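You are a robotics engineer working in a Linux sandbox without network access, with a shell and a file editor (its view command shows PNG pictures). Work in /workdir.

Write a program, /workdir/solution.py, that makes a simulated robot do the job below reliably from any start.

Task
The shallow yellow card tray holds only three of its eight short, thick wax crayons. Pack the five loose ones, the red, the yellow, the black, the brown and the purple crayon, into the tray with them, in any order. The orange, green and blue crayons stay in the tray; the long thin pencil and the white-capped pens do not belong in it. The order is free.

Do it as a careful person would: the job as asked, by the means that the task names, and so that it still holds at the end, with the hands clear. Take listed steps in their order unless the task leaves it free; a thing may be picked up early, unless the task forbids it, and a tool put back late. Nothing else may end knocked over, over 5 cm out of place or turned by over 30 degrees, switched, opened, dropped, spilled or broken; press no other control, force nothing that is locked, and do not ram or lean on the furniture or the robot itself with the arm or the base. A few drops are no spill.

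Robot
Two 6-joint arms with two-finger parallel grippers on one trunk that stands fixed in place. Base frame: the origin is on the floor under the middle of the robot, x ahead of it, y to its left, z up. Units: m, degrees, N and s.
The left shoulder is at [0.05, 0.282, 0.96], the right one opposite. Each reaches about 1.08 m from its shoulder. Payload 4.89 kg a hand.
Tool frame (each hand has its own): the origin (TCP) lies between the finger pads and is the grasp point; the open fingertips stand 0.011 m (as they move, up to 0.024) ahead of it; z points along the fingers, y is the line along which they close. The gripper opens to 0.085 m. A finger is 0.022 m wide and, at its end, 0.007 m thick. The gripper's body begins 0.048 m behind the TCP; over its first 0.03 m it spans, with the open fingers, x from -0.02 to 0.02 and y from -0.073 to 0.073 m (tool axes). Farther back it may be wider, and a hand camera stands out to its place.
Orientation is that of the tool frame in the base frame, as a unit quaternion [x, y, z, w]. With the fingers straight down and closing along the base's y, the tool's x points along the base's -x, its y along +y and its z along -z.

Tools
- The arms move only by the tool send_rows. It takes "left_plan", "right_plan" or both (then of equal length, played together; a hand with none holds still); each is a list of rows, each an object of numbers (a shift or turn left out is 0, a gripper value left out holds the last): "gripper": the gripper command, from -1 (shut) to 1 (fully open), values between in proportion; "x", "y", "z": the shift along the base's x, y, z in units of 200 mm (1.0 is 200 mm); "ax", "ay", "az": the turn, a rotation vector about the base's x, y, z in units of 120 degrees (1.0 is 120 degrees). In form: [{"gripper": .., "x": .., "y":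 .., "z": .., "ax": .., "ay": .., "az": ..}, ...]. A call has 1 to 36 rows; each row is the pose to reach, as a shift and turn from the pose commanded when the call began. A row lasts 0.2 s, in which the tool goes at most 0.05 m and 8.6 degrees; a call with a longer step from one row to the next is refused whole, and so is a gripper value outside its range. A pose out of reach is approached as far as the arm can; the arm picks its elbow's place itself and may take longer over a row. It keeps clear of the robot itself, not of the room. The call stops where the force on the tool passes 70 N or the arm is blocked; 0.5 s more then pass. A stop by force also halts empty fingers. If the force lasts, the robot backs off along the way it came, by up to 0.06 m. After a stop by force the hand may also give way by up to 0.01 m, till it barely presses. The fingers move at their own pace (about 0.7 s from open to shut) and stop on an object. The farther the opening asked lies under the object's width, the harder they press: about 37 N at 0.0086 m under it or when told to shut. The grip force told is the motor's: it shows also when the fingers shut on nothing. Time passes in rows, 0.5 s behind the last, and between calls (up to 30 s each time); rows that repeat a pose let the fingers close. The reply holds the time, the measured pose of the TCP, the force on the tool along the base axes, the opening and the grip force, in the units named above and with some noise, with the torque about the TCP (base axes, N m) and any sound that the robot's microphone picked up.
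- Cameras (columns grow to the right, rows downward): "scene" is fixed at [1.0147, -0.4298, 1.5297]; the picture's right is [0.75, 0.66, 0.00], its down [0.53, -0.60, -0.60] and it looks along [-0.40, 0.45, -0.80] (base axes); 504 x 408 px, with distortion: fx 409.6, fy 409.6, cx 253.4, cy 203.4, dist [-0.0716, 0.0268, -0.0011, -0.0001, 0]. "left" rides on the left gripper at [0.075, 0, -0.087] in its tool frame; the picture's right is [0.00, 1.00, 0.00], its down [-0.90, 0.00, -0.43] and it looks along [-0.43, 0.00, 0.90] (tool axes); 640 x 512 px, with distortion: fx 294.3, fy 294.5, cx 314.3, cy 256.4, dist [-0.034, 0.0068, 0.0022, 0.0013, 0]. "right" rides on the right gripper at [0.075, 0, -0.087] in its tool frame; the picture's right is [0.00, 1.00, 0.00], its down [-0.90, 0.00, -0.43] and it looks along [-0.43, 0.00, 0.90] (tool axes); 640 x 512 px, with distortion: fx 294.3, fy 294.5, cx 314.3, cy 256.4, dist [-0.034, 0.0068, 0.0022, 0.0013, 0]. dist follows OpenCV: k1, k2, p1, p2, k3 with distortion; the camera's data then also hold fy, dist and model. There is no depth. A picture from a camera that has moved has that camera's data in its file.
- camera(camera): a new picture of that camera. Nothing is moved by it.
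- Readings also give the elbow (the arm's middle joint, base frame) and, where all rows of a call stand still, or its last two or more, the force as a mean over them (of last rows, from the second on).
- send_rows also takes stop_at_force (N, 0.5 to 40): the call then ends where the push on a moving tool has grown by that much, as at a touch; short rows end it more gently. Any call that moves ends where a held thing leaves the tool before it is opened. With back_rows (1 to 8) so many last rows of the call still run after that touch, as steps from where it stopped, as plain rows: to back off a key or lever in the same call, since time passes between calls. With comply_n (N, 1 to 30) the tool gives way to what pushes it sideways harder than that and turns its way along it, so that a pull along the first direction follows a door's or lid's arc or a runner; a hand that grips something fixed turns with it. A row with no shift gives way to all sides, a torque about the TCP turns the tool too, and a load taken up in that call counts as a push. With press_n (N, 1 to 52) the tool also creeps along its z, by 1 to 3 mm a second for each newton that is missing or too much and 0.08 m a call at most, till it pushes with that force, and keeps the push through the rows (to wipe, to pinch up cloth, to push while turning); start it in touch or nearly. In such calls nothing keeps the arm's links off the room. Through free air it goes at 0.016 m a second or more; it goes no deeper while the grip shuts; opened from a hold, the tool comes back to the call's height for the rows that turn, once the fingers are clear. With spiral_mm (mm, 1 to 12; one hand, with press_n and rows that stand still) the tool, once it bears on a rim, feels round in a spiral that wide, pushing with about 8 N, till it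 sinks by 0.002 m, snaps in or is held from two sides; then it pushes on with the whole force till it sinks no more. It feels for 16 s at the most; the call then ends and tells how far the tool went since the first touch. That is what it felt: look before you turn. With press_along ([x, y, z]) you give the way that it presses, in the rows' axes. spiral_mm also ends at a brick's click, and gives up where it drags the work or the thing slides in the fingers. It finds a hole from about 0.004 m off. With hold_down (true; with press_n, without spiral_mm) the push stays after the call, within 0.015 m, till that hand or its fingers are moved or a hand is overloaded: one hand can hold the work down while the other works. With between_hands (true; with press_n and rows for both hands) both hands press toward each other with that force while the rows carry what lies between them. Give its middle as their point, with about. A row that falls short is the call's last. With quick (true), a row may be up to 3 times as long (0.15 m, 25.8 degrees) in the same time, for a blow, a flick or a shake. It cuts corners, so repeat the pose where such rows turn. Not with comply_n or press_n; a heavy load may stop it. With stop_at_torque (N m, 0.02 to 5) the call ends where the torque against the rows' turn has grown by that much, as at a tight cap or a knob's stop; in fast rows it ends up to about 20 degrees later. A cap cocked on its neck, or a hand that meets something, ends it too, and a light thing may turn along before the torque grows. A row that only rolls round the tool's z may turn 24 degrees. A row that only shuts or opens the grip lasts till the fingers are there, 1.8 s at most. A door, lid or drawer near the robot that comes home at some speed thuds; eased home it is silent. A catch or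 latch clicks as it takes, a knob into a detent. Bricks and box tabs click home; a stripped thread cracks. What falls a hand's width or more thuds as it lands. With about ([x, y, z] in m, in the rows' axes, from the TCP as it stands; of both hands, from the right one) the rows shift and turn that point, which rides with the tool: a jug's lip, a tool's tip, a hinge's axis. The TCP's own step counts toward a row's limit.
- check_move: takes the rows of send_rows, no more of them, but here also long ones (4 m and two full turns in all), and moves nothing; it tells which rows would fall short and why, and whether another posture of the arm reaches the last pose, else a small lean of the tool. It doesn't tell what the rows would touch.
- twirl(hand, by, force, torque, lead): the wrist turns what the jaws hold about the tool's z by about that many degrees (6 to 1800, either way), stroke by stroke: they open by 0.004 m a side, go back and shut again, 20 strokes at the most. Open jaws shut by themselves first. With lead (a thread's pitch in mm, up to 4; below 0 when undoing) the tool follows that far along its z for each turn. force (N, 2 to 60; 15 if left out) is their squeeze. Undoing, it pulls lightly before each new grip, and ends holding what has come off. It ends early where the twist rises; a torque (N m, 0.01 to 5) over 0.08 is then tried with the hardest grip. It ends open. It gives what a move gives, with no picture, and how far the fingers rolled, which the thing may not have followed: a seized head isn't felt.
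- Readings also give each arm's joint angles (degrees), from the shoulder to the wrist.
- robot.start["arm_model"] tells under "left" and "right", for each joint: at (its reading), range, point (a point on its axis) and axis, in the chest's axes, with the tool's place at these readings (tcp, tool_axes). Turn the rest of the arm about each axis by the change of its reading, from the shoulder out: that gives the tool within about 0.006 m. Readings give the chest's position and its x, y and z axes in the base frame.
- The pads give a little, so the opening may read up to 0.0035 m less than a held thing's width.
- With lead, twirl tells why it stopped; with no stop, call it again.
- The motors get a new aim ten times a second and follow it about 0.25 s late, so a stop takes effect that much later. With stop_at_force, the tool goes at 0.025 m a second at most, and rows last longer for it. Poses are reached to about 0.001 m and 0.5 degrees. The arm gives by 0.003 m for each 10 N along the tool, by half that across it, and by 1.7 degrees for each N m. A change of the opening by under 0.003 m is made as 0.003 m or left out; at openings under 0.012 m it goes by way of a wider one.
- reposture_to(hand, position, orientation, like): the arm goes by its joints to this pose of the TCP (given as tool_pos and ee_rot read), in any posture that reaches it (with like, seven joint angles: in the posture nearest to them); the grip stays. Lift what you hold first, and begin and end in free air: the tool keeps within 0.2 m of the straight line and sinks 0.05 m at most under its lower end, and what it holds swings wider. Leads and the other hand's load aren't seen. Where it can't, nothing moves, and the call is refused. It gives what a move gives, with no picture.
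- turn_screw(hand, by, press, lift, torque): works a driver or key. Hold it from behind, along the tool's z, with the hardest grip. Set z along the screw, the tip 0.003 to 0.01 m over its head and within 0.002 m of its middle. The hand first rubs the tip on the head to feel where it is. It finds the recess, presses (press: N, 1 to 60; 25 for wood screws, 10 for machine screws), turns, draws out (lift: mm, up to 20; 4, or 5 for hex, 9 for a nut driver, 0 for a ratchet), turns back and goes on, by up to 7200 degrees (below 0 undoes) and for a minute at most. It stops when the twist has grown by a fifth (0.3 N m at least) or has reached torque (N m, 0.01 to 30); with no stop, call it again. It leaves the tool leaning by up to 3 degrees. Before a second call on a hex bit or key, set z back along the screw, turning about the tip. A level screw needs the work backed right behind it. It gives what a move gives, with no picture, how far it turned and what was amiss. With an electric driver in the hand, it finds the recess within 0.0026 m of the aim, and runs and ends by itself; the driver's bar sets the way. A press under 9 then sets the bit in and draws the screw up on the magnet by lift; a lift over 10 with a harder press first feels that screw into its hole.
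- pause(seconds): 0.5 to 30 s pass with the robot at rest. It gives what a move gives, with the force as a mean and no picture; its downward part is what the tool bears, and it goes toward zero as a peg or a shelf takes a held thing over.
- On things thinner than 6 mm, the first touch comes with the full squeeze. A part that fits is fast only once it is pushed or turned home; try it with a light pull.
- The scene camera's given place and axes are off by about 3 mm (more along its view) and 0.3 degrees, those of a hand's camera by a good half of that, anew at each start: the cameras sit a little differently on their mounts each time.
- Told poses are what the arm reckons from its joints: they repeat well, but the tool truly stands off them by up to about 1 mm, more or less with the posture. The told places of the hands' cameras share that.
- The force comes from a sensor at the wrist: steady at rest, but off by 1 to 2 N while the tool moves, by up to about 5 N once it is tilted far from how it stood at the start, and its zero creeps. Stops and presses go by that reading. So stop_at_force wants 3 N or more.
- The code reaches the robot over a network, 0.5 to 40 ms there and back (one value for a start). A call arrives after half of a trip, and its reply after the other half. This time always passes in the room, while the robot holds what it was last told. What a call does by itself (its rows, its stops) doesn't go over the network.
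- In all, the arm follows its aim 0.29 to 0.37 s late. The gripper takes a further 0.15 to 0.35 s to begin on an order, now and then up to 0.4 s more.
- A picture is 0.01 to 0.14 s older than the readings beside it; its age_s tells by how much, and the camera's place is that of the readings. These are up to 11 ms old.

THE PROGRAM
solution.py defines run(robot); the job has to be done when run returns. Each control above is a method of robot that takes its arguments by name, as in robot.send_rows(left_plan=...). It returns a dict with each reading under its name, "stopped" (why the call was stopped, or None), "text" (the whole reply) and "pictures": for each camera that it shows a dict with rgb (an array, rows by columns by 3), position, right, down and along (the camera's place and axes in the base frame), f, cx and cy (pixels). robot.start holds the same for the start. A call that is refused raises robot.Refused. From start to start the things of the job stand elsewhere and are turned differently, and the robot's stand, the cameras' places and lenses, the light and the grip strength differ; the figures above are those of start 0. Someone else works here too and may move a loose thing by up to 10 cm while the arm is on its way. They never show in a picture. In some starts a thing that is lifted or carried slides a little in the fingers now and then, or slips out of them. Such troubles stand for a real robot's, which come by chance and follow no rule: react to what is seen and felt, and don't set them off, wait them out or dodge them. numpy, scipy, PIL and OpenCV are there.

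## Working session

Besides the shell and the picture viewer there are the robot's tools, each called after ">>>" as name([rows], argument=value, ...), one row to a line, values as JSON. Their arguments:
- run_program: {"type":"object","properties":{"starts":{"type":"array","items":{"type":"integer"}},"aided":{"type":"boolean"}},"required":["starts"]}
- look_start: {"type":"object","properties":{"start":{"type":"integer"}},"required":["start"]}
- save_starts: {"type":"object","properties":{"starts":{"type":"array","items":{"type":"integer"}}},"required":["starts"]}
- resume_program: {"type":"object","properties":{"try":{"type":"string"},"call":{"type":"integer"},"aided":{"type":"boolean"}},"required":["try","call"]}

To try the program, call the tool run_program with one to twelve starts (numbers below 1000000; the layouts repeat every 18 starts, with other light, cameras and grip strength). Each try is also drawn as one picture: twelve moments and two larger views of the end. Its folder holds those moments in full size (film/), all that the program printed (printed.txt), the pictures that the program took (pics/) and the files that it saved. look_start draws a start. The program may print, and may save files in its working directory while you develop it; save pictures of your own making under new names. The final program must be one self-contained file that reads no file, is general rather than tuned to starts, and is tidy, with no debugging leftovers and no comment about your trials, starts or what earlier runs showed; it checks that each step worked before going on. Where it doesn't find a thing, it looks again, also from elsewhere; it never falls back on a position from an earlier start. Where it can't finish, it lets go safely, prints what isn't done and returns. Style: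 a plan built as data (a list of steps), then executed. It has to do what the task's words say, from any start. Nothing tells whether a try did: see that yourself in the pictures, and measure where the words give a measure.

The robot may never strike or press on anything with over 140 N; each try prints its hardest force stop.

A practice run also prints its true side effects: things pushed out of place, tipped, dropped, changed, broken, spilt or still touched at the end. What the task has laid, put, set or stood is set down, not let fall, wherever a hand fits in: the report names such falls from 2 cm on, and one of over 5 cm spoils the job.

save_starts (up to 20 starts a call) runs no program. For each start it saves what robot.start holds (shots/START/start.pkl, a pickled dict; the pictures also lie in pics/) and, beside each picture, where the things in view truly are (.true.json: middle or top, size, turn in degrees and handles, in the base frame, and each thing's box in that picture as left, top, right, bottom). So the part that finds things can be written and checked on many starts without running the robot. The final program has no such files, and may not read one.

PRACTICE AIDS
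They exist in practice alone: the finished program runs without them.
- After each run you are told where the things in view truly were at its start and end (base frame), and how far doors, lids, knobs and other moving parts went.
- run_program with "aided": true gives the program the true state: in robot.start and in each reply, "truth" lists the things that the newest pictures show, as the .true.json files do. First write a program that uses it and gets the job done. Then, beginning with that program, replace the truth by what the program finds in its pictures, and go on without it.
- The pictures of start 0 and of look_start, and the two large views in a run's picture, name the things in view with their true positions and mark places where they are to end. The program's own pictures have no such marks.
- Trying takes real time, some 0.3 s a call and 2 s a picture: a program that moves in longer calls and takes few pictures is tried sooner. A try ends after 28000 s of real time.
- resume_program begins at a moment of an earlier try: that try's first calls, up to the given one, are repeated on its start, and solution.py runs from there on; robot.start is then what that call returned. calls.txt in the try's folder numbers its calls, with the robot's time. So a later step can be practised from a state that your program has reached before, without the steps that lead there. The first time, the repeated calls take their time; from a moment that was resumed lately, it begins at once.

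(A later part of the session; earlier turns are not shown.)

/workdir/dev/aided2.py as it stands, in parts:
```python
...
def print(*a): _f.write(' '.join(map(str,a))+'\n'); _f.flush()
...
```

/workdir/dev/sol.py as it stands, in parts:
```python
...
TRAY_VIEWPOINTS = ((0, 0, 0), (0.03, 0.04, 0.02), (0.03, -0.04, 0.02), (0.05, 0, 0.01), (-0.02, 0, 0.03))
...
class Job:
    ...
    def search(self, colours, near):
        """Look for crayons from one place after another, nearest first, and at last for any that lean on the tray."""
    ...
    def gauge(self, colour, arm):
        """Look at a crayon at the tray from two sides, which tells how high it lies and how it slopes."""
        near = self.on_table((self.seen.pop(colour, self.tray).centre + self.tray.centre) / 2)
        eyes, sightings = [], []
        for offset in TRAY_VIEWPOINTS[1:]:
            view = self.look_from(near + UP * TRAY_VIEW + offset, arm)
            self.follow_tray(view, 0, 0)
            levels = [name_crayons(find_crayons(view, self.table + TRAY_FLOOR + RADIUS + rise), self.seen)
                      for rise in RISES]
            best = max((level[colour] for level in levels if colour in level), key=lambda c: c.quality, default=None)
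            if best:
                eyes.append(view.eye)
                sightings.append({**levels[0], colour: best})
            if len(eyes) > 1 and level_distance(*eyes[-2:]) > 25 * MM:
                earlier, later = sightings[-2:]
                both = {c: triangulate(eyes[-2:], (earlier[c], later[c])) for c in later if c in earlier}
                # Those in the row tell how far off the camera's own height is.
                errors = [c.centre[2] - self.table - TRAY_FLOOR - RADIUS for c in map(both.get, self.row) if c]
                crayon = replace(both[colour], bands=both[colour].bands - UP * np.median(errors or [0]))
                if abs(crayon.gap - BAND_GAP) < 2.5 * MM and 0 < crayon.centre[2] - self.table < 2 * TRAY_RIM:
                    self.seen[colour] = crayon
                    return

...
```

View /workdir/dev/m.png

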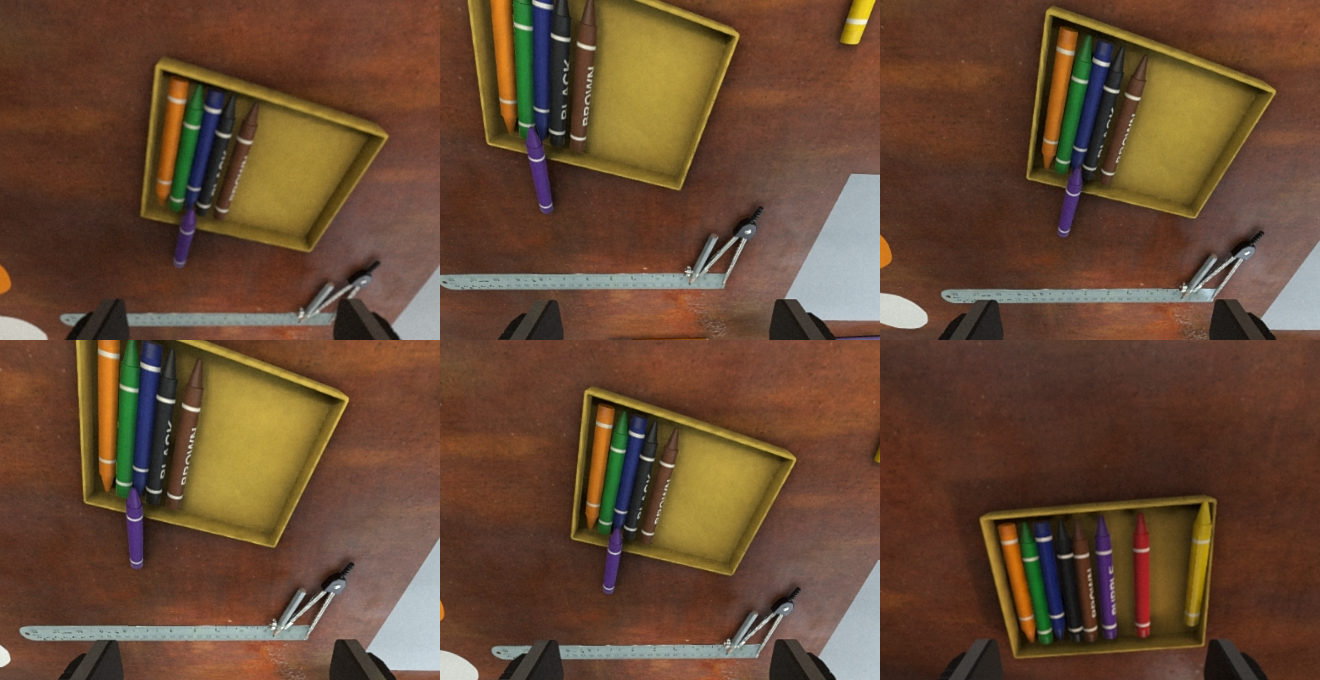

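```bash
cd /workdir/dev && python - <<'E'
s=open('sol.py').read()
def rep(a,b):
    global s
    assert s.count(a)==1,(s.count(a),a)
    s=s.replace(a,b)
rep('''RISES = ''','''SIDE_VIEWPOINTS = ((0.05, 0.16, 0.05), (0.05, -0.16, 0.05))
RISES = ''')
rep('''for offset in TRAY_VIEWPOINTS[1:]:''','''for offset in TRAY_VIEWPOINTS[1:] + SIDE_VIEWPOINTS:''')
open('sol.py','w').write(s)
E
python - <<'E'
import ast,re
src=open('/workdir/dev/sol.py').read(); t=ast.parse(src)
names=[n.name for n in ast.walk(t) if isinstance(n,(ast.FunctionDef,ast.ClassDef))]
for n in t.body:
    if isinstance(n,ast.Assign): names+=[x.id for tg in n.targets for x in ast.walk(tg) if isinstance(x,ast.Name)]
    if isinstance(n,(ast.Import,ast.ImportFrom)): names+=[a.asname or a.name for a in n.names]
names+=re.findall(r'self\.(\w+) *=',src)
print('used once:',sorted({n for n in names if len(re.findall(r'\b'+n+r'\b',src))<2}))
print('suspect:',[l for l in src.splitlines() if re.search(r'open\(|debug|trial|truth|TODO|pickle|imwrite',l)])
E
awk 'length>120' sol.py; sed -n 1,66p sol.py; sed -n '/    def get_at/,/    def follow_tray/p' sol.py
```

```text
used once: []
suspect: []
"""Pack the five loose crayons into the card tray, beside the three that lie in it.

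Each crayon is taken by its middle and laid crosswise on the tray's floor, a finger's width from
the row. The side edges of the pads then nudge it up to the row, which makes room for the next.
Lengths are in metres, angles in degrees.
"""

from collections import Counter
from dataclasses import dataclass, replace
from itertools import product

import cv2
import numpy as np
from scipy.optimize import least_squares, linear_sum_assignment
from scipy.spatial.transform import Rotation

MM = 0.001
UP = np.array([0.0, 0.0, 1.0])

STAYING = ("orange", "green", "blue")
# The wrappers' colours, from the logarithms r, g, b of their pixels: (r - g, (r + g) / 2 - b, (r + g) / 2).
COLOURS = {"red": (0.98, 0.47, 4.75), "yellow": (0.12, 1.21, 5.35), "black": (0.06, 0.06, 4.1),
           "brown": (0.33, 0.41, 4.55), "purple": (0.36, -0.45, 4.4), "orange": (0.39, 0.99, 5.15),
           "green": (-0.76, 0.26, 4.55), "blue": (-0.08, -0.58, 4.15)}
PALEST = 0.38           # the least hue that glare leaves of a colour
WHITE = 5.6

RADIUS = 5 * MM
HALF_LENGTH = 43 * MM
BAND_GAP = 53.7 * MM    # between a crayon's two white bands
BAND_SHIFT = 6.3 * MM   # from midway between the bands toward the tip lies the crayon's centre
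ROW_PITCH = 11.5 * MM   # from crayon to crayon in a closed row

TRAY_OUTER = np.array([67.5, 50.2]) * MM   # half length, half width
TRAY_INNER = np.array([63.0, 46.0]) * MM
TRAY_RIM = 17 * MM
TRAY_FLOOR = 2 * MM

PAD_HALF = 11 * MM      # half a finger's width
PAD_THICK = 7 * MM
FINGER_PROFILE = ((0, PAD_THICK), (7 * MM, 12.5 * MM))   # (height over its end, thickness)
FINGER_ROOM = 18 * MM   # from a held crayon's axis to whatever lies beside the finger
WALL_ROOM = 25 * MM     # from a lying crayon's axis to a wall, for an open finger to go between
MOST_SHOVE = 40 * MM    # how far the tray may be pushed aside in all
OPEN, STRADDLE, RELEASE, GRIP, SHUT = 85 * MM, 24 * MM, 14 * MM, 5 * MM, 0.0
CAMERA = np.array([75, 0, -87]) * MM   # in the tool's frame
TOUCH_FORCE, PRESS_FORCE = 4.0, 8.0
MOST_LEAN = 24
UPRIGHT = 8             # pitched by more, the pads' edges climb a crayon's end instead of pushing it
HOVER = 50 * MM
CARRY = 30 * MM
CARRY_STEP = 30 * MM    # in a row
TRAY_VIEW = 0.10        # the TCP's height for a look into the tray
TABLE_VIEW = 0.17       # and for a look over the table
TRAY_VIEWPOINTS = ((0, 0, 0), (0.03, 0.04, 0.02), (0.03, -0.04, 0.02), (0.05, 0, 0.01), (-0.02, 0, 0.03))
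SIDE_VIEWPOINTS = ((0.05, 0.16, 0.05), (0.05, -0.16, 0.05))
RISES = np.array([0, -12, 12, 24, 36, 48]) * MM   # heights at which a sloping crayon may look level
TRIES = 6               # for each crayon
SETBACKS = 20           # in all
LIKELY, CERTAIN = 0.2, 0.28   # how well a sighting has to match a crayon
OUT_OF_REACH = 1000.0   # cost of a posture that the arm cannot take


class Trouble(Exception):
    """A step did not work out; the job is looked over and planned again."""

    def get_at(self, crayon):
        """If the fingers find no room beside a crayon on the table, make some; tell if so."""
        if self.tray.beyond(crayon.centre, TRAY_OUTER) < 0 or self.grip_place(crayon)[0] >= MM:
            return False
        lacking = WALL_ROOM - self.tray.beyond(crayon.axis, TRAY_OUTER).min()
        if 4 * MM < lacking < MOST_SHOVE - self.shoved:
            self.shove_tray(crayon, lacking)
        else:
            self.push_lengthwise(crayon)
        return True

    def shove_tray(self, crayon, distance):
        """Push the tray from within, away from a crayon that lies along its wall."""
        start, end, before, after = self.widest_gap()
        middle, place = (start + end) / 2, self.tray.local(crayon.centre)
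        crosswise = int(np.argmax(np.abs(place) - TRAY_OUTER))
        way = -np.sign(place[crosswise])
        play = (TRAY_INNER[1] if crosswise
                else TRAY_INNER[0] - way * middle - 2 * RADIUS * (after if way > 0 else before)) - PAD_HALF
        first = self.tray.floor_at(middle)
        self.shoved += distance
        self.rake(first, first + way * (play + distance) * heading(self.tray.yaw + 90 * crosswise), SHUT, MOST_LEAN)
        self.inspect()

    def push_lengthwise(self, crayon):
        """Push a crayon by its end, out from beside whatever hems it in."""
        berth, across = self.free_berth(crayon.colour, crayon.centre)[0], np.cross(UP, crayon.along)
        options = []
        for way, length in product((-1, 1), np.arange(30, 101, 10) * MM):
            ahead = way * crayon.along
            pushed = replace(crayon, bands=crayon.bands + length * ahead)
            gain = min(self.grip_place(pushed)[0], 3 * MM) - (length + 3 * level_distance(pushed.centre, berth)) / 100
            gain += min(self.clearance(pushed.axis, crayon.colour), 2 * MM)
            for aside in np.arange(-8, 9, 2) * MM:
                last = self.on_table(pushed.centre) + aside * across - (HALF_LENGTH + PAD_HALF) * ahead
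                first = last - (length + 7 * MM) * ahead
                path = np.vstack([footprint(point, ahead, SHUT) for point in np.linspace(first, last, 6)])
                options.append((gain + min(self.clearance(path, crayon.colour), 2 * MM) - abs(aside) / 5, first, last))
        self.rake(*max(options, key=lambda option: option[0])[1:], SHUT, UPRIGHT)

    def gauge(self, colour, arm):
        """Look at a crayon at the tray from two sides, which tells how high it lies and how it slopes."""
        near = self.on_table((self.seen.pop(colour, self.tray).centre + self.tray.centre) / 2)
        eyes, sightings = [], []
        for offset in TRAY_VIEWPOINTS[1:] + SIDE_VIEWPOINTS:
            view = self.look_from(near + UP * TRAY_VIEW + offset, arm)
            self.follow_tray(view, 0, 0)
            levels = [name_crayons(find_crayons(view, self.table + TRAY_FLOOR + RADIUS + rise), self.seen)
                      for rise in RISES]
            best = max((level[colour] for level in levels if colour in level), key=lambda c: c.quality, default=None)
            if best:
                eyes.append(view.eye)
                sightings.append({**levels[0], colour: best})
            if len(eyes) > 1 and level_distance(*eyes[-2:]) > 25 * MM:
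                earlier, later = sightings[-2:]
                both = {c: triangulate(eyes[-2:], (earlier[c], later[c])) for c in later if c in earlier}
                # Those in the row tell how far off the camera's own height is.
                errors = [c.centre[2] - self.table - TRAY_FLOOR - RADIUS for c in map(both.get, self.row) if c]
                crayon = replace(both[colour], bands=both[colour].bands - UP * np.median(errors or [0]))
                if abs(crayon.gap - BAND_GAP) < 2.5 * MM and 0 < crayon.centre[2] - self.table < 2 * TRAY_RIM:
                    self.seen[colour] = crayon
                    return

    def aim(self, colour, aside):
        """Hover over a crayon till pictures show it right under the fingers: (crayon, angles to pick it)."""
        last_place = None
        for _ in range(8):
            self.search([colour], last_place)
            if colour not in self.seen:
                raise Trouble(f"the {colour} crayon is nowhere to be seen")
            before = self.seen[colour]
            if not aside and self.awkward(colour):
                raise Trouble(f"the {colour} crayon lies awkwardly")
            cost, arm, angles, self.lay_angles = self.route_aside(before) if aside else self.route_to_tray(before)
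            if cost >= OUT_OF_REACH:
                raise Trouble(f"the {colour} crayon is out of reach")
            last_place, raised = self.on_table(before.centre), self.at_tray(before)
            if raised:
                self.gauge(colour, arm)
            self.travel(arm, tcp_over(last_place + UP * HOVER, angles, STRADDLE), angles, STRADDLE)
            if not raised:
                del self.seen[colour]
                self.look_around()
            now = self.seen.get(colour)
            distance, angle = (25 * MM, 20) if raised else (8 * MM, 5)
            turn = wrap(now.yaw - angles[0], 180) if now else None
            if now and level_distance(now.centre, last_place) < distance and abs(turn) < angle:
                if aside and self.get_at(now):
                    del self.seen[colour]
                elif aside or not self.awkward(colour):
                    return now, angles + [turn, 0, 0]
        raise Trouble(f"the {colour} crayon does not show where it should")

    def follow_tray(self, view, distance, angle):
```

```bash
cd /workdir && cp dev/sol.py solution.py && python -c "compile(open('solution.py').read(),'s','exec')" && cmp dev/sol.py solution.py && grep -c "FAULT\|_log" solution.py; wc -l solution.py
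```

```text
0
1206 solution.py
```

>>> run_program(starts=[5004,15013,25022,35031,45040,55049,65058,75067,85076,95085,105094,115103])

```text
start 5004: the program ran to its end; ended at 259 s after 170 calls; force stops 0; side effects: none; picture: runs/018_start5004/film.png
truly, at the start (base frame, m): wax crayon middle [0.8, 0.2, 0.765], turned -90.0 degrees; crayon tray inside top [0.771, -0.02, 0.762], turned -70.0 degrees; wax crayon middle [0.8, 0.13, 0.765], turned -90.0 degrees; wax crayon middle [0.8, -0.13, 0.765], turned -90.0 degrees; wax crayon middle [0.8, -0.2, 0.765], turned -90.0 degrees; wax crayon middle [0.8, -0.27, 0.765], turned -90.0 degrees; medium paper disc middle [0.97, -0.375, 0.76], its own corners [[0.943, -0.363, 0.76], [0.957, -0.403, 0.76], [0.997, -0.388, 0.76], [0.983, -0.348, 0.76]], 100% lying open; small paper disc middle [0.965, -0.447, 0.76], its own corners [[0.945, -0.446, 0.76], [0.963, -0.467, 0.76], [0.985, -0.449, 0.76], [0.967, -0.427, 0.76]], 100% lying open; large paper disc middle [0.975, -0.285, 0.76], its own corners [[0.947, -0.257, 0.76], [0.947, -0.313, 0.76], [1.003, -0.313, 0.76], [1.004, -0.257, 0.76]], 100% lying open; right table drawer middle [0.856, -0.31, 0.665], slid to 0.0 (shut 0.0, open 0.3); wax crayon middle [0.751, 0.034, 0.767], turned -70.0 degrees; wax crayon middle [0.755, 0.023, 0.767], turned 110.0 degrees; wax crayon middle [0.759, 0.012, 0.767], turned -70.0 degrees; ribbon middle [0.995, -0.523, 0.761], its own corners [[0.937, -0.51, 0.76], [0.939, -0.531, 0.76], [1.052, -0.534, 0.76], [1.05, -0.513, 0.76]], 100% lying open; crayon tray middle [0.771, -0.02, 0.769], turned -70.0 degrees
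truly, at the end (base frame, m): wax crayon middle [0.783, -0.054, 0.767], turned -71.0 degrees; crayon tray inside top [0.771, -0.02, 0.762], turned -70.0 degrees; wax crayon middle [0.775, -0.032, 0.767], turned -70.0 degrees; wax crayon middle [0.765, 0.0, 0.767], turned -70.0 degrees; wax crayon middle [0.769, -0.009, 0.767], turned 110.0 degrees; wax crayon middle [0.771, -0.02, 0.767], turned -70.0 degrees
truly, parts that move: right table drawer slides from 0 (shut) to 300 (open) mm: 0 at the start, 0 to 0 on the way, 0 at the end; compass head turns from 0 (shut) to 48 (open) degrees: 11.8 at the start, 11.8 to 11.8 on the way, 11.8 at the end; compass needle leg turns from 6 (shut) to 90 (open) degrees: 23.6 at the start, 23.6 to 23.6 on the way, 23.6 at the end; compass clamp nut turns from 0 (shut) to 180 (open) degrees: 0 at the start, 0 to 0 on the way, 0 at the end; left table drawer slides from 0 (shut) to 300 (open) mm: 0 at the start, 0 to 0 on the way, 0 at the end
All eight crayons lie in the tray.

start 15013: the program ran to its end; ended at 263 s after 170 calls; force stops 0; side effects: none; picture: runs/018_start15013/film.png
truly, at the start (base frame, m): wax crayon middle [0.8, 0.25, 0.765], turned -90.0 degrees; crayon tray inside top [0.851, 0.028, 0.762], turned 108.0 degrees; wax crayon middle [0.8, 0.18, 0.765], turned -90.0 degrees; wax crayon middle [0.8, -0.08, 0.765], turned -90.0 degrees; wax crayon middle [0.8, -0.15, 0.765], turned -90.0 degrees; wax crayon middle [0.8, -0.22, 0.765], turned -90.0 degrees
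truly, at the end (base frame, m): wax crayon middle [0.84, 0.059, 0.767], turned -72.0 degrees; crayon tray inside top [0.851, 0.028, 0.762], turned 108.0 degrees; wax crayon middle [0.848, 0.038, 0.767], turned -72.0 degrees; wax crayon middle [0.858, 0.008, 0.767], turned -72.0 degrees; wax crayon middle [0.856, 0.019, 0.767], turned -72.0 degrees; wax crayon middle [0.851, 0.029, 0.767], turned 108.0 degrees
truly, parts that move: compass head turns from 0 (shut) to 48 (open) degrees: 11.8 at the start, 11.8 to 11.8 on the way, 11.8 at the end; compass needle leg turns from 6 (shut) to 90 (open) degrees: 23.6 at the start, 23.6 to 23.6 on the way, 23.6 at the end; compass clamp nut turns from 0 (shut) to 180 (open) degrees: 0 at the start, 0 to 0 on the way, 0 at the end; right table drawer slides from 0 (shut) to 300 (open) mm: 0 at the start, 0 to 0 on the way, 0 at the end
All eight crayons lie in the tray.

start 25022: the program ran to its end; ended at 271 s after 174 calls; force stops 0; side effects: none; picture: runs/018_start25022/film.png
truly, at the start (base frame, m): wax crayon middle [0.8, 0.25, 0.765], turned -90.0 degrees; crayon tray inside top [0.857, 0.048, 0.762], turned -115.0 degrees; wax crayon middle [0.8, 0.18, 0.765], turned -90.0 degrees; wax crayon middle [0.8, -0.08, 0.765], turned -90.0 degrees; wax crayon middle [0.8, -0.15, 0.765], turned -90.0 degrees; wax crayon middle [0.8, -0.22, 0.765], turned -90.0 degrees; large paper disc middle [0.975, -0.235, 0.76], its own corners [[0.947, -0.207, 0.76], [0.947, -0.263, 0.76], [1.003, -0.263, 0.76], [1.004, -0.207, 0.76]], 100% lying open; right table drawer middle [0.856, -0.26, 0.665], slid to 0.0 (shut 0.0, open 0.3); medium paper disc middle [0.97, -0.325, 0.76], its own corners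 [[0.943, -0.313, 0.76], [0.957, -0.353, 0.76], [0.997, -0.338, 0.76], [0.983, -0.298, 0.76]], 100% lying open; crayon tray middle [0.857, 0.048, 0.769], turned -115.0 degrees; wax crayon middle [0.877, 0.089, 0.767], turned 65.0 degrees; wax crayon middle [0.871, 0.079, 0.767], turned -115.0 degrees; wax crayon middle [0.881, 0.101, 0.767], turned -115.0 degrees; small paper disc middle [0.965, -0.397, 0.76], its own corners [[0.945, -0.396, 0.76], [0.963, -0.417, 0.76], [0.985, -0.399, 0.76], [0.967, -0.377, 0.76]], 100% lying open
truly, at the end (base frame, m): wax crayon middle [0.865, 0.062, 0.767], turned 65.0 degrees; crayon tray inside top [0.857, 0.048, 0.762], turned -115.0 degrees; wax crayon middle [0.868, 0.072, 0.767], turned 65.0 degrees; wax crayon middle [0.859, 0.053, 0.767], turned 65.0 degrees; wax crayon middle [0.853, 0.036, 0.767], turned -115.0 degrees; wax crayon middle [0.842, 0.016, 0.767], turned -115.0 degrees
truly, parts that move: right table drawer slides from 0 (shut) to 300 (open) mm: 0 at the start, 0 to 0 on the way, 0 at the end; compass head turns from 0 (shut) to 48 (open) degrees: 11.8 at the start, 11.8 to 11.8 on the way, 11.8 at the end; compass needle leg turns from 6 (shut) to 90 (open) degrees: 23.6 at the start, 23.6 to 23.6 on the way, 23.6 at the end; compass clamp nut turns from 0 (shut) to 180 (open) degrees: 0 at the start, 0 to 0 on the way, 0 at the end
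All eight crayons lie in the tray.

start 35031: the program ran to its end; ended at 256 s after 171 calls; force stops 0; side effects: none; picture: runs/018_start35031/film.png
truly, at the start (base frame, m): wax crayon middle [0.75, 0.3, 0.765], turned -90.0 degrees; crayon tray inside top [0.806, 0.124, 0.762], turned 31.0 degrees; wax crayon middle [0.75, 0.23, 0.765], turned -90.0 degrees; wax crayon middle [0.75, -0.03, 0.765], turned -90.0 degrees; wax crayon middle [0.75, -0.1, 0.765], turned -90.0 degrees; wax crayon middle [0.75, -0.17, 0.765], turned -90.0 degrees; wax crayon middle [0.756, 0.094, 0.767], turned 31.0 degrees; wax crayon middle [0.777, 0.106, 0.767], turned 31.0 degrees; wax crayon middle [0.766, 0.101, 0.767], turned -149.0 degrees; crayon tray middle [0.806, 0.124, 0.769], turned 31.0 degrees; compass head middle [0.931, 0.199, 0.765], turned to 11.8 degrees (shut 0.0, open 48.0)
truly, at the end (base frame, m): wax crayon middle [0.798, 0.119, 0.767], turned -149.0 degrees; crayon tray inside top [0.806, 0.124, 0.762], turned 31.0 degrees; wax crayon middle [0.787, 0.111, 0.767], turned -149.0 degrees; wax crayon middle [0.807, 0.125, 0.767], turned 31.0 degrees; wax crayon middle [0.816, 0.13, 0.767], turned 31.0 degrees; wax crayon middle [0.837, 0.141, 0.767], turned -150.0 degrees
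truly, parts that move: compass head turns from 0 (shut) to 48 (open) degrees: 11.8 at the start, 11.8 to 11.8 on the way, 11.8 at the end; compass needle leg turns from 6 (shut) to 90 (open) degrees: 23.6 at the start, 23.6 to 23.6 on the way, 23.6 at the end; compass clamp nut turns from 0 (shut) to 180 (open) degrees: 0 at the start, 0 to 0 on the way, 0 at the end; right table drawer slides from 0 (shut) to 300 (open) mm: 0 at the start, 0 to 0 on the way, 0 at the end
All eight crayons lie in the tray.

start 45040: the program ran to its end; ended at 284 s after 173 calls; force stops 0; side effects: none; picture: runs/018_start45040/film.png
truly, at the start (base frame, m): wax crayon middle [0.85, 0.3, 0.765], turned -90.0 degrees; crayon tray inside top [0.851, 0.124, 0.762], turned 24.0 degrees; wax crayon middle [0.85, 0.23, 0.765], turned -90.0 degrees; wax crayon middle [0.85, -0.03, 0.765], turned -90.0 degrees; wax crayon middle [0.85, -0.1, 0.765], turned -90.0 degrees; wax crayon middle [0.85, -0.17, 0.765], turned -90.0 degrees
truly, at the end (base frame, m): wax crayon middle [0.884, 0.14, 0.767], turned -156.0 degrees; crayon tray inside top [0.85, 0.123, 0.762], turned 24.0 degrees; wax crayon middle [0.861, 0.129, 0.767], turned -156.0 degrees; wax crayon middle [0.829, 0.113, 0.767], turned -156.0 degrees; wax crayon middle [0.838, 0.119, 0.767], turned 24.0 degrees; wax crayon middle [0.852, 0.125, 0.767], turned 24.0 degrees
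truly, parts that move: compass head turns from 0 (shut) to 48 (open) degrees: 11.8 at the start, 11.8 to 11.8 on the way, 11.8 at the end; compass needle leg turns from 6 (shut) to 90 (open) degrees: 23.6 at the start, 23.6 to 23.6 on the way, 23.6 at the end; compass clamp nut turns from 0 (shut) to 180 (open) degrees: 0 at the start, 0 to 0 on the way, 0 at the end; left table drawer slides from 0 (shut) to 300 (open) mm: 0 at the start, 0 to 0 on the way, 0 at the end; right table drawer slides from 0 (shut) to 300 (open) mm: 0 at the start, 0 to 0 on the way, 0 at the end
All eight crayons lie in the tray.

start 55049: the program ran to its end; ended at 274 s after 173 calls; force stops 0; side effects: none; picture: runs/018_start55049/film.png
truly, at the start (base frame, m): wax crayon middle [0.8, 0.25, 0.765], turned -90.0 degrees; crayon tray inside top [0.758, -0.002, 0.762], turned -1.0 degrees; wax crayon middle [0.8, 0.18, 0.765], turned -90.0 degrees; wax crayon middle [0.8, -0.08, 0.765], turned -90.0 degrees; wax crayon middle [0.8, -0.15, 0.765], turned -90.0 degrees; wax crayon middle [0.8, -0.22, 0.765], turned -90.0 degrees; medium paper disc middle [0.97, -0.325, 0.76], its own corners [[0.943, -0.313, 0.76], [0.957, -0.353, 0.76], [0.997, -0.338, 0.76], [0.983, -0.298, 0.76]], 100% lying open; wax crayon middle [0.7, -0.001, 0.767], turned -1.0 degrees; large paper disc middle [0.975, -0.235, 0.76], its own corners [[0.947, -0.207, 0.76], [0.947, -0.263, 0.76], [1.003, -0.263, 0.76], [1.004, -0.207, 0.76]], 100% lying open; small paper disc middle [0.965, -0.397, 0.76], its own corners [[0.945, -0.396, 0.76], [0.963, -0.417, 0.76], [0.985, -0.399, 0.76], [0.967, -0.377, 0.76]], 100% lying open; wax crayon middle [0.712, -0.001, 0.767], turned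 179.0 degrees; wax crayon middle [0.724, -0.002, 0.767], turned -1.0 degrees; crayon tray middle [0.758, -0.002, 0.769], turned -1.0 degrees; right table drawer middle [0.856, -0.26, 0.665], slid to 0.0 (shut 0.0, open 0.3); ribbon middle [0.995, -0.473, 0.761], its own corners [[0.937, -0.46, 0.76], [0.939, -0.481, 0.76], [1.052, -0.484, 0.76], [1.05, -0.463, 0.76]], 100% lying open
truly, at the end (base frame, m): wax crayon middle [0.748, -0.002, 0.767], turned 179.0 degrees; crayon tray inside top [0.758, -0.002, 0.762], turned -1.0 degrees; wax crayon middle [0.738, -0.002, 0.767], turned -1.0 degrees; wax crayon middle [0.759, -0.001, 0.767], turned -1.0 degrees; wax crayon middle [0.769, -0.001, 0.767], turned -1.0 degrees; wax crayon middle [0.792, -0.002, 0.767], turned -2.0 degrees
truly, parts that move: right table drawer slides from 0 (shut) to 300 (open) mm: 0 at the start, 0 to 0 on the way, 0 at the end; compass head turns from 0 (shut) to 48 (open) degrees: 11.8 at the start, 11.8 to 11.8 on the way, 11.8 at the end; compass clamp nut turns from 0 (shut) to 180 (open) degrees: 0 at the start, 0 to 0 on the way, 0 at the end; compass needle leg turns from 6 (shut) to 90 (open) degrees: 23.6 at the start, 23.6 to 23.6 on the way, 23.6 at the end; left table drawer slides from 0 (shut) to 300 (open) mm: 0 at the start, 0 to 0 on the way, 0 at the end; silver safety pin point turns from 0 (shut) to 28 (open) degrees: 0 at the start, 0 to 0 on the way, 0 at the end
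All eight crayons lie in the tray.

start 65058: the program ran to its end; ended at 281 s after 172 calls; force stops 0; side effects: none; picture: runs/018_start65058/film.png
truly, at the start (base frame, m): wax crayon middle [0.85, 0.25, 0.765], turned -90.0 degrees; crayon tray inside top [0.916, 0.056, 0.762], turned 76.0 degrees; wax crayon middle [0.85, 0.18, 0.765], turned -90.0 degrees; wax crayon middle [0.85, -0.08, 0.765], turned -90.0 degrees; wax crayon middle [0.85, -0.15, 0.765], turned -90.0 degrees; wax crayon middle [0.85, -0.22, 0.765], turned -90.0 degrees
truly, at the end (base frame, m): wax crayon middle [0.924, 0.092, 0.767], turned -104.0 degrees; crayon tray inside top [0.916, 0.056, 0.762], turned 76.0 degrees; wax crayon middle [0.918, 0.069, 0.767], turned -105.0 degrees; wax crayon middle [0.91, 0.033, 0.767], turned 76.0 degrees; wax crayon middle [0.913, 0.042, 0.767], turned 76.0 degrees; wax crayon middle [0.915, 0.053, 0.767], turned 76.0 degrees
truly, parts that move: compass head turns from 0 (shut) to 48 (open) degrees: 11.8 at the start, 11.8 to 11.8 on the way, 11.8 at the end; compass needle leg turns from 6 (shut) to 90 (open) degrees: 23.6 at the start, 23.6 to 23.6 on the way, 23.6 at the end; compass clamp nut turns from 0 (shut) to 180 (open) degrees: 0 at the start, 0 to 0 on the way, 0 at the end; right table drawer slides from 0 (shut) to 300 (open) mm: 0 at the start, 0 to 0 on the way, 0 at the end
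All eight crayons lie in the tray.

start 75067: the program ran to its end; ended at 360 s after 214 calls; force stops 0; side effects: none; picture: runs/018_start75067/film.png
truly, at the start (base frame, m): wax crayon middle [0.8, 0.25, 0.765], turned -90.0 degrees; crayon tray inside top [0.888, 0.054, 0.762], turned -11.0 degrees; wax crayon middle [0.8, 0.18, 0.765], turned -90.0 degrees; wax crayon middle [0.8, -0.08, 0.765], turned -90.0 degrees; wax crayon middle [0.8, -0.15, 0.765], turned -90.0 degrees; wax crayon middle [0.8, -0.22, 0.765], turned -90.0 degrees; wax crayon middle [0.831, 0.064, 0.767], turned -11.0 degrees; wax crayon middle [0.843, 0.063, 0.767], turned 169.0 degrees; wax crayon middle [0.855, 0.06, 0.767], turned -11.0 degrees
truly, at the end (base frame, m): wax crayon middle [0.92, 0.049, 0.767], turned -11.0 degrees; crayon tray inside top [0.886, 0.054, 0.762], turned -11.0 degrees; wax crayon middle [0.896, 0.052, 0.767], turned 169.0 degrees; wax crayon middle [0.865, 0.059, 0.767], turned -10.0 degrees; wax crayon middle [0.876, 0.058, 0.767], turned -11.0 degrees; wax crayon middle [0.886, 0.052, 0.767], turned -11.0 degrees
truly, parts that move: compass head turns from 0 (shut) to 48 (open) degrees: 11.8 at the start, 11.8 to 11.8 on the way, 11.8 at the end; compass needle leg turns from 6 (shut) to 90 (open) degrees: 23.6 at the start, 23.6 to 23.6 on the way, 23.6 at the end; compass clamp nut turns from 0 (shut) to 180 (open) degrees: 0 at the start, 0 to 0 on the way, 0 at the end; right table drawer slides from 0 (shut) to 300 (open) mm: 0 at the start, 0 to 0 on the way, 0 at the end; left table drawer slides from 0 (shut) to 300 (open) mm: 0 at the start, 0 to 0 on the way, 0 at the end
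lay: the brown crayon has slid in the fingers
All eight crayons lie in the tray.

start 85076: the program ran to its end; ended at 306 s after 189 calls; force stops 0; side effects: none; picture: runs/018_start85076/film.png
truly, at the start (base frame, m): wax crayon middle [0.8, 0.25, 0.765], turned -90.0 degrees; crayon tray inside top [0.819, 0.083, 0.762], turned 95.0 degrees; wax crayon middle [0.8, 0.18, 0.765], turned -90.0 degrees; wax crayon middle [0.8, -0.08, 0.765], turned -90.0 degrees; wax crayon middle [0.8, -0.15, 0.765], turned -90.0 degrees; wax crayon middle [0.8, -0.22, 0.765], turned -90.0 degrees; crayon tray middle [0.819, 0.083, 0.769], turned 95.0 degrees; wax crayon middle [0.822, 0.049, 0.767], turned 95.0 degrees; right table drawer middle [0.856, -0.26, 0.665], slid to 0.0 (shut 0.0, open 0.3); wax crayon middle [0.823, 0.037, 0.767], turned -85.0 degrees; wax crayon middle [0.824, 0.025, 0.767], turned 95.0 degrees
truly, at the end (base frame, m): wax crayon middle [0.817, 0.116, 0.767], turned -86.0 degrees; crayon tray inside top [0.819, 0.083, 0.762], turned 95.0 degrees; wax crayon middle [0.819, 0.094, 0.767], turned -85.0 degrees; wax crayon middle [0.822, 0.06, 0.767], turned 95.0 degrees; wax crayon middle [0.822, 0.071, 0.767], turned -85.0 degrees; wax crayon middle [0.819, 0.084, 0.767], turned -85.0 degrees
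truly, parts that move: right table drawer slides from 0 (shut) to 300 (open) mm: 0 at the start, 0 to 0 on the way, 0 at the end; compass head turns from 0 (shut) to 48 (open) degrees: 11.8 at the start, 11.8 to 11.8 on the way, 11.8 at the end; compass needle leg turns from 6 (shut) to 90 (open) degrees: 23.6 at the start, 23.6 to 23.6 on the way, 23.6 at the end; compass clamp nut turns from 0 (shut) to 180 (open) degrees: 0 at the start, 0 to 0 on the way, 0 at the end
All eight crayons lie in the tray.

start 95085: the program ran to its end; ended at 280 s after 174 calls; force stops 0; side effects: none; picture: runs/018_start95085/film.png
truly, at the start (base frame, m): wax crayon middle [0.85, 0.2, 0.765], turned -90.0 degrees; crayon tray inside top [0.866, -0.023, 0.762], turned -159.0 degrees; wax crayon middle [0.85, 0.13, 0.765], turned -90.0 degrees; wax crayon middle [0.85, -0.13, 0.765], turned -90.0 degrees; wax crayon middle [0.85, -0.2, 0.765], turned -90.0 degrees; wax crayon middle [0.85, -0.27, 0.765], turned -90.0 degrees
truly, at the end (base frame, m): wax crayon middle [0.834, -0.035, 0.767], turned -158.0 degrees; crayon tray inside top [0.866, -0.023, 0.762], turned -158.0 degrees; wax crayon middle [0.856, -0.027, 0.767], turned 22.0 degrees; wax crayon middle [0.891, -0.014, 0.767], turned 21.0 degrees; wax crayon middle [0.881, -0.018, 0.767], turned 21.0 degrees; wax crayon middle [0.865, -0.023, 0.767], turned -159.0 degrees
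truly, parts that move: compass head turns from 0 (shut) to 48 (open) degrees: 11.8 at the start, 11.8 to 11.8 on the way, 11.8 at the end; compass clamp nut turns from 0 (shut) to 180 (open) degrees: 0 at the start, 0 to 0 on the way, 0 at the end; compass needle leg turns from 6 (shut) to 90 (open) degrees: 23.6 at the start, 23.6 to 23.6 on the way, 23.6 at the end; right table drawer slides from 0 (shut) to 300 (open) mm: 0 at the start, 0 to 0 on the way, 0 at the end; left table drawer slides from 0 (shut) to 300 (open) mm: 0 at the start, 0 to 0 on the way, 0 at the end; silver safety pin point turns from 0 (shut) to 28 (open) degrees: 0 at the start, 0 to 0 on the way, 0 at the end
All eight crayons lie in the tray.

start 105094: the program ran to its end; ended at 263 s after 170 calls; force stops 0; side effects: none; picture: runs/018_start105094/film.png
truly, at the start (base frame, m): wax crayon middle [0.8, 0.25, 0.765], turned -90.0 degrees; crayon tray inside top [0.877, 0.053, 0.762], turned 75.0 degrees; wax crayon middle [0.8, 0.18, 0.765], turned -90.0 degrees; wax crayon middle [0.8, -0.08, 0.765], turned -90.0 degrees; wax crayon middle [0.8, -0.15, 0.765], turned -90.0 degrees; wax crayon middle [0.8, -0.22, 0.765], turned -90.0 degrees; wax crayon middle [0.863, -0.003, 0.767], turned 75.0 degrees; wax crayon middle [0.865, 0.008, 0.767], turned -105.0 degrees; crayon tray middle [0.877, 0.053, 0.769], turned 75.0 degrees; wax crayon middle [0.869, 0.02, 0.767], turned 75.0 degrees; large paper disc middle [0.975, -0.235, 0.76], its own corners [[0.947, -0.207, 0.76], [0.947, -0.263, 0.76], [1.003, -0.263, 0.76], [1.004, -0.207, 0.76]], 100% lying open
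truly, at the end (base frame, m): wax crayon middle [0.886, 0.085, 0.767], turned -105.0 degrees; crayon tray inside top [0.878, 0.053, 0.762], turned 75.0 degrees; wax crayon middle [0.881, 0.062, 0.767], turned 75.0 degrees; wax crayon middle [0.872, 0.031, 0.767], turned -105.0 degrees; wax crayon middle [0.874, 0.043, 0.767], turned -104.0 degrees; wax crayon middle [0.876, 0.052, 0.767], turned 76.0 degrees
truly, parts that move: compass head turns from 0 (shut) to 48 (open) degrees: 11.8 at the start, 11.8 to 11.8 on the way, 11.8 at the end; compass clamp nut turns from 0 (shut) to 180 (open) degrees: 0 at the start, 0 to 0 on the way, 0 at the end; compass needle leg turns from 6 (shut) to 90 (open) degrees: 23.6 at the start, 23.6 to 23.6 on the way, 23.6 at the end; right table drawer slides from 0 (shut) to 300 (open) mm: 0 at the start, 0 to 0 on the way, 0 at the end
All eight crayons lie in the tray.

start 115103: the program ran to its end; ended at 261 s after 174 calls; force stops 0; side effects: none; picture: runs/018_start115103/film.png
truly, at the start (base frame, m): wax crayon middle [0.75, 0.25, 0.765], turned -90.0 degrees; crayon tray inside top [0.777, 0.039, 0.762], turned -35.0 degrees; wax crayon middle [0.75, 0.18, 0.765], turned -90.0 degrees; wax crayon middle [0.75, -0.08, 0.765], turned -90.0 degrees; wax crayon middle [0.75, -0.15, 0.765], turned -90.0 degrees; wax crayon middle [0.75, -0.22, 0.765], turned -90.0 degrees; wax crayon middle [0.729, 0.072, 0.767], turned -35.0 degrees; wax crayon middle [0.74, 0.066, 0.767], turned 145.0 degrees; wax crayon middle [0.749, 0.058, 0.767], turned -35.0 degrees; crayon tray middle [0.777, 0.039, 0.769], turned -35.0 degrees
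truly, at the end (base frame, m): wax crayon middle [0.77, 0.044, 0.767], turned -35.0 degrees; crayon tray inside top [0.778, 0.039, 0.762], turned -35.0 degrees; wax crayon middle [0.759, 0.053, 0.767], turned 145.0 degrees; wax crayon middle [0.778, 0.037, 0.767], turned 145.0 degrees; wax crayon middle [0.787, 0.032, 0.767], turned -36.0 degrees; wax crayon middle [0.808, 0.017, 0.767], turned -35.0 degrees
truly, parts that move: compass head turns from 0 (shut) to 48 (open) degrees: 11.8 at the start, 11.8 to 11.8 on the way, 11.8 at the end; compass clamp nut turns from 0 (shut) to 180 (open) degrees: 0 at the start, 0 to 0 on the way, 0 at the end; compass needle leg turns from 6 (shut) to 90 (open) degrees: 23.6 at the start, 23.6 to 23.6 on the way, 23.6 at the end; right table drawer slides from 0 (shut) to 300 (open) mm: 0 at the start, 0 to 0 on the way, 0 at the end; silver safety pin point turns from 0 (shut) to 28 (open) degrees: 0 at the start, 0 to 0 on the way, 0 at the end
All eight crayons lie in the tray.
```

```bash
cd /workdir && cmp dev/sol.py solution.py && python - <<'E'
import glob,cv2,numpy as np
ims=[]
for d in sorted(glob.glob('runs/018_*'),key=lambda d:int(d.split('start')[1])):
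    fs=sorted(glob.glob(d+'/pics/*.png'),key=lambda f:int(f.split('/')[-1].split('_')[0]))
    im=cv2.resize(cv2.imread(fs[-3])[0:400,100:540],(330,300)); cv2.putText(im,d.split('start')[1],(4,20),0,0.7,(255,255,255),2); ims.append(im)
cv2.imwrite('dev/m.png',np.vstack([np.hstack(ims[k:k+4]) for k in (0,4,8)]))
E
ls runs/018_start75067/pics | grep png | tr '\n' ' '
```

```text
000_left.png 000_right.png 000_scene.png 001_scene.png 004_left.png 007_left.png 011_right.png 015_left.png 018_left.png 031_left.png 043_left.png 056_left.png 059_left.png 071_left.png 077_left.png 090_right.png 092_right.png 096_left.png 098_left.png 101_left.png 103_left.png 105_left.png 108_left.png 120_left.png 131_left.png 144_left.png 148_right.png 159_right.png 170_right.png 184_left.png 186_left.png 197_left.png 208_left.png 220_left.png 222_left.png 233_left.png 244_left.png 246_left.png 248_left.png 250_left.png 
```

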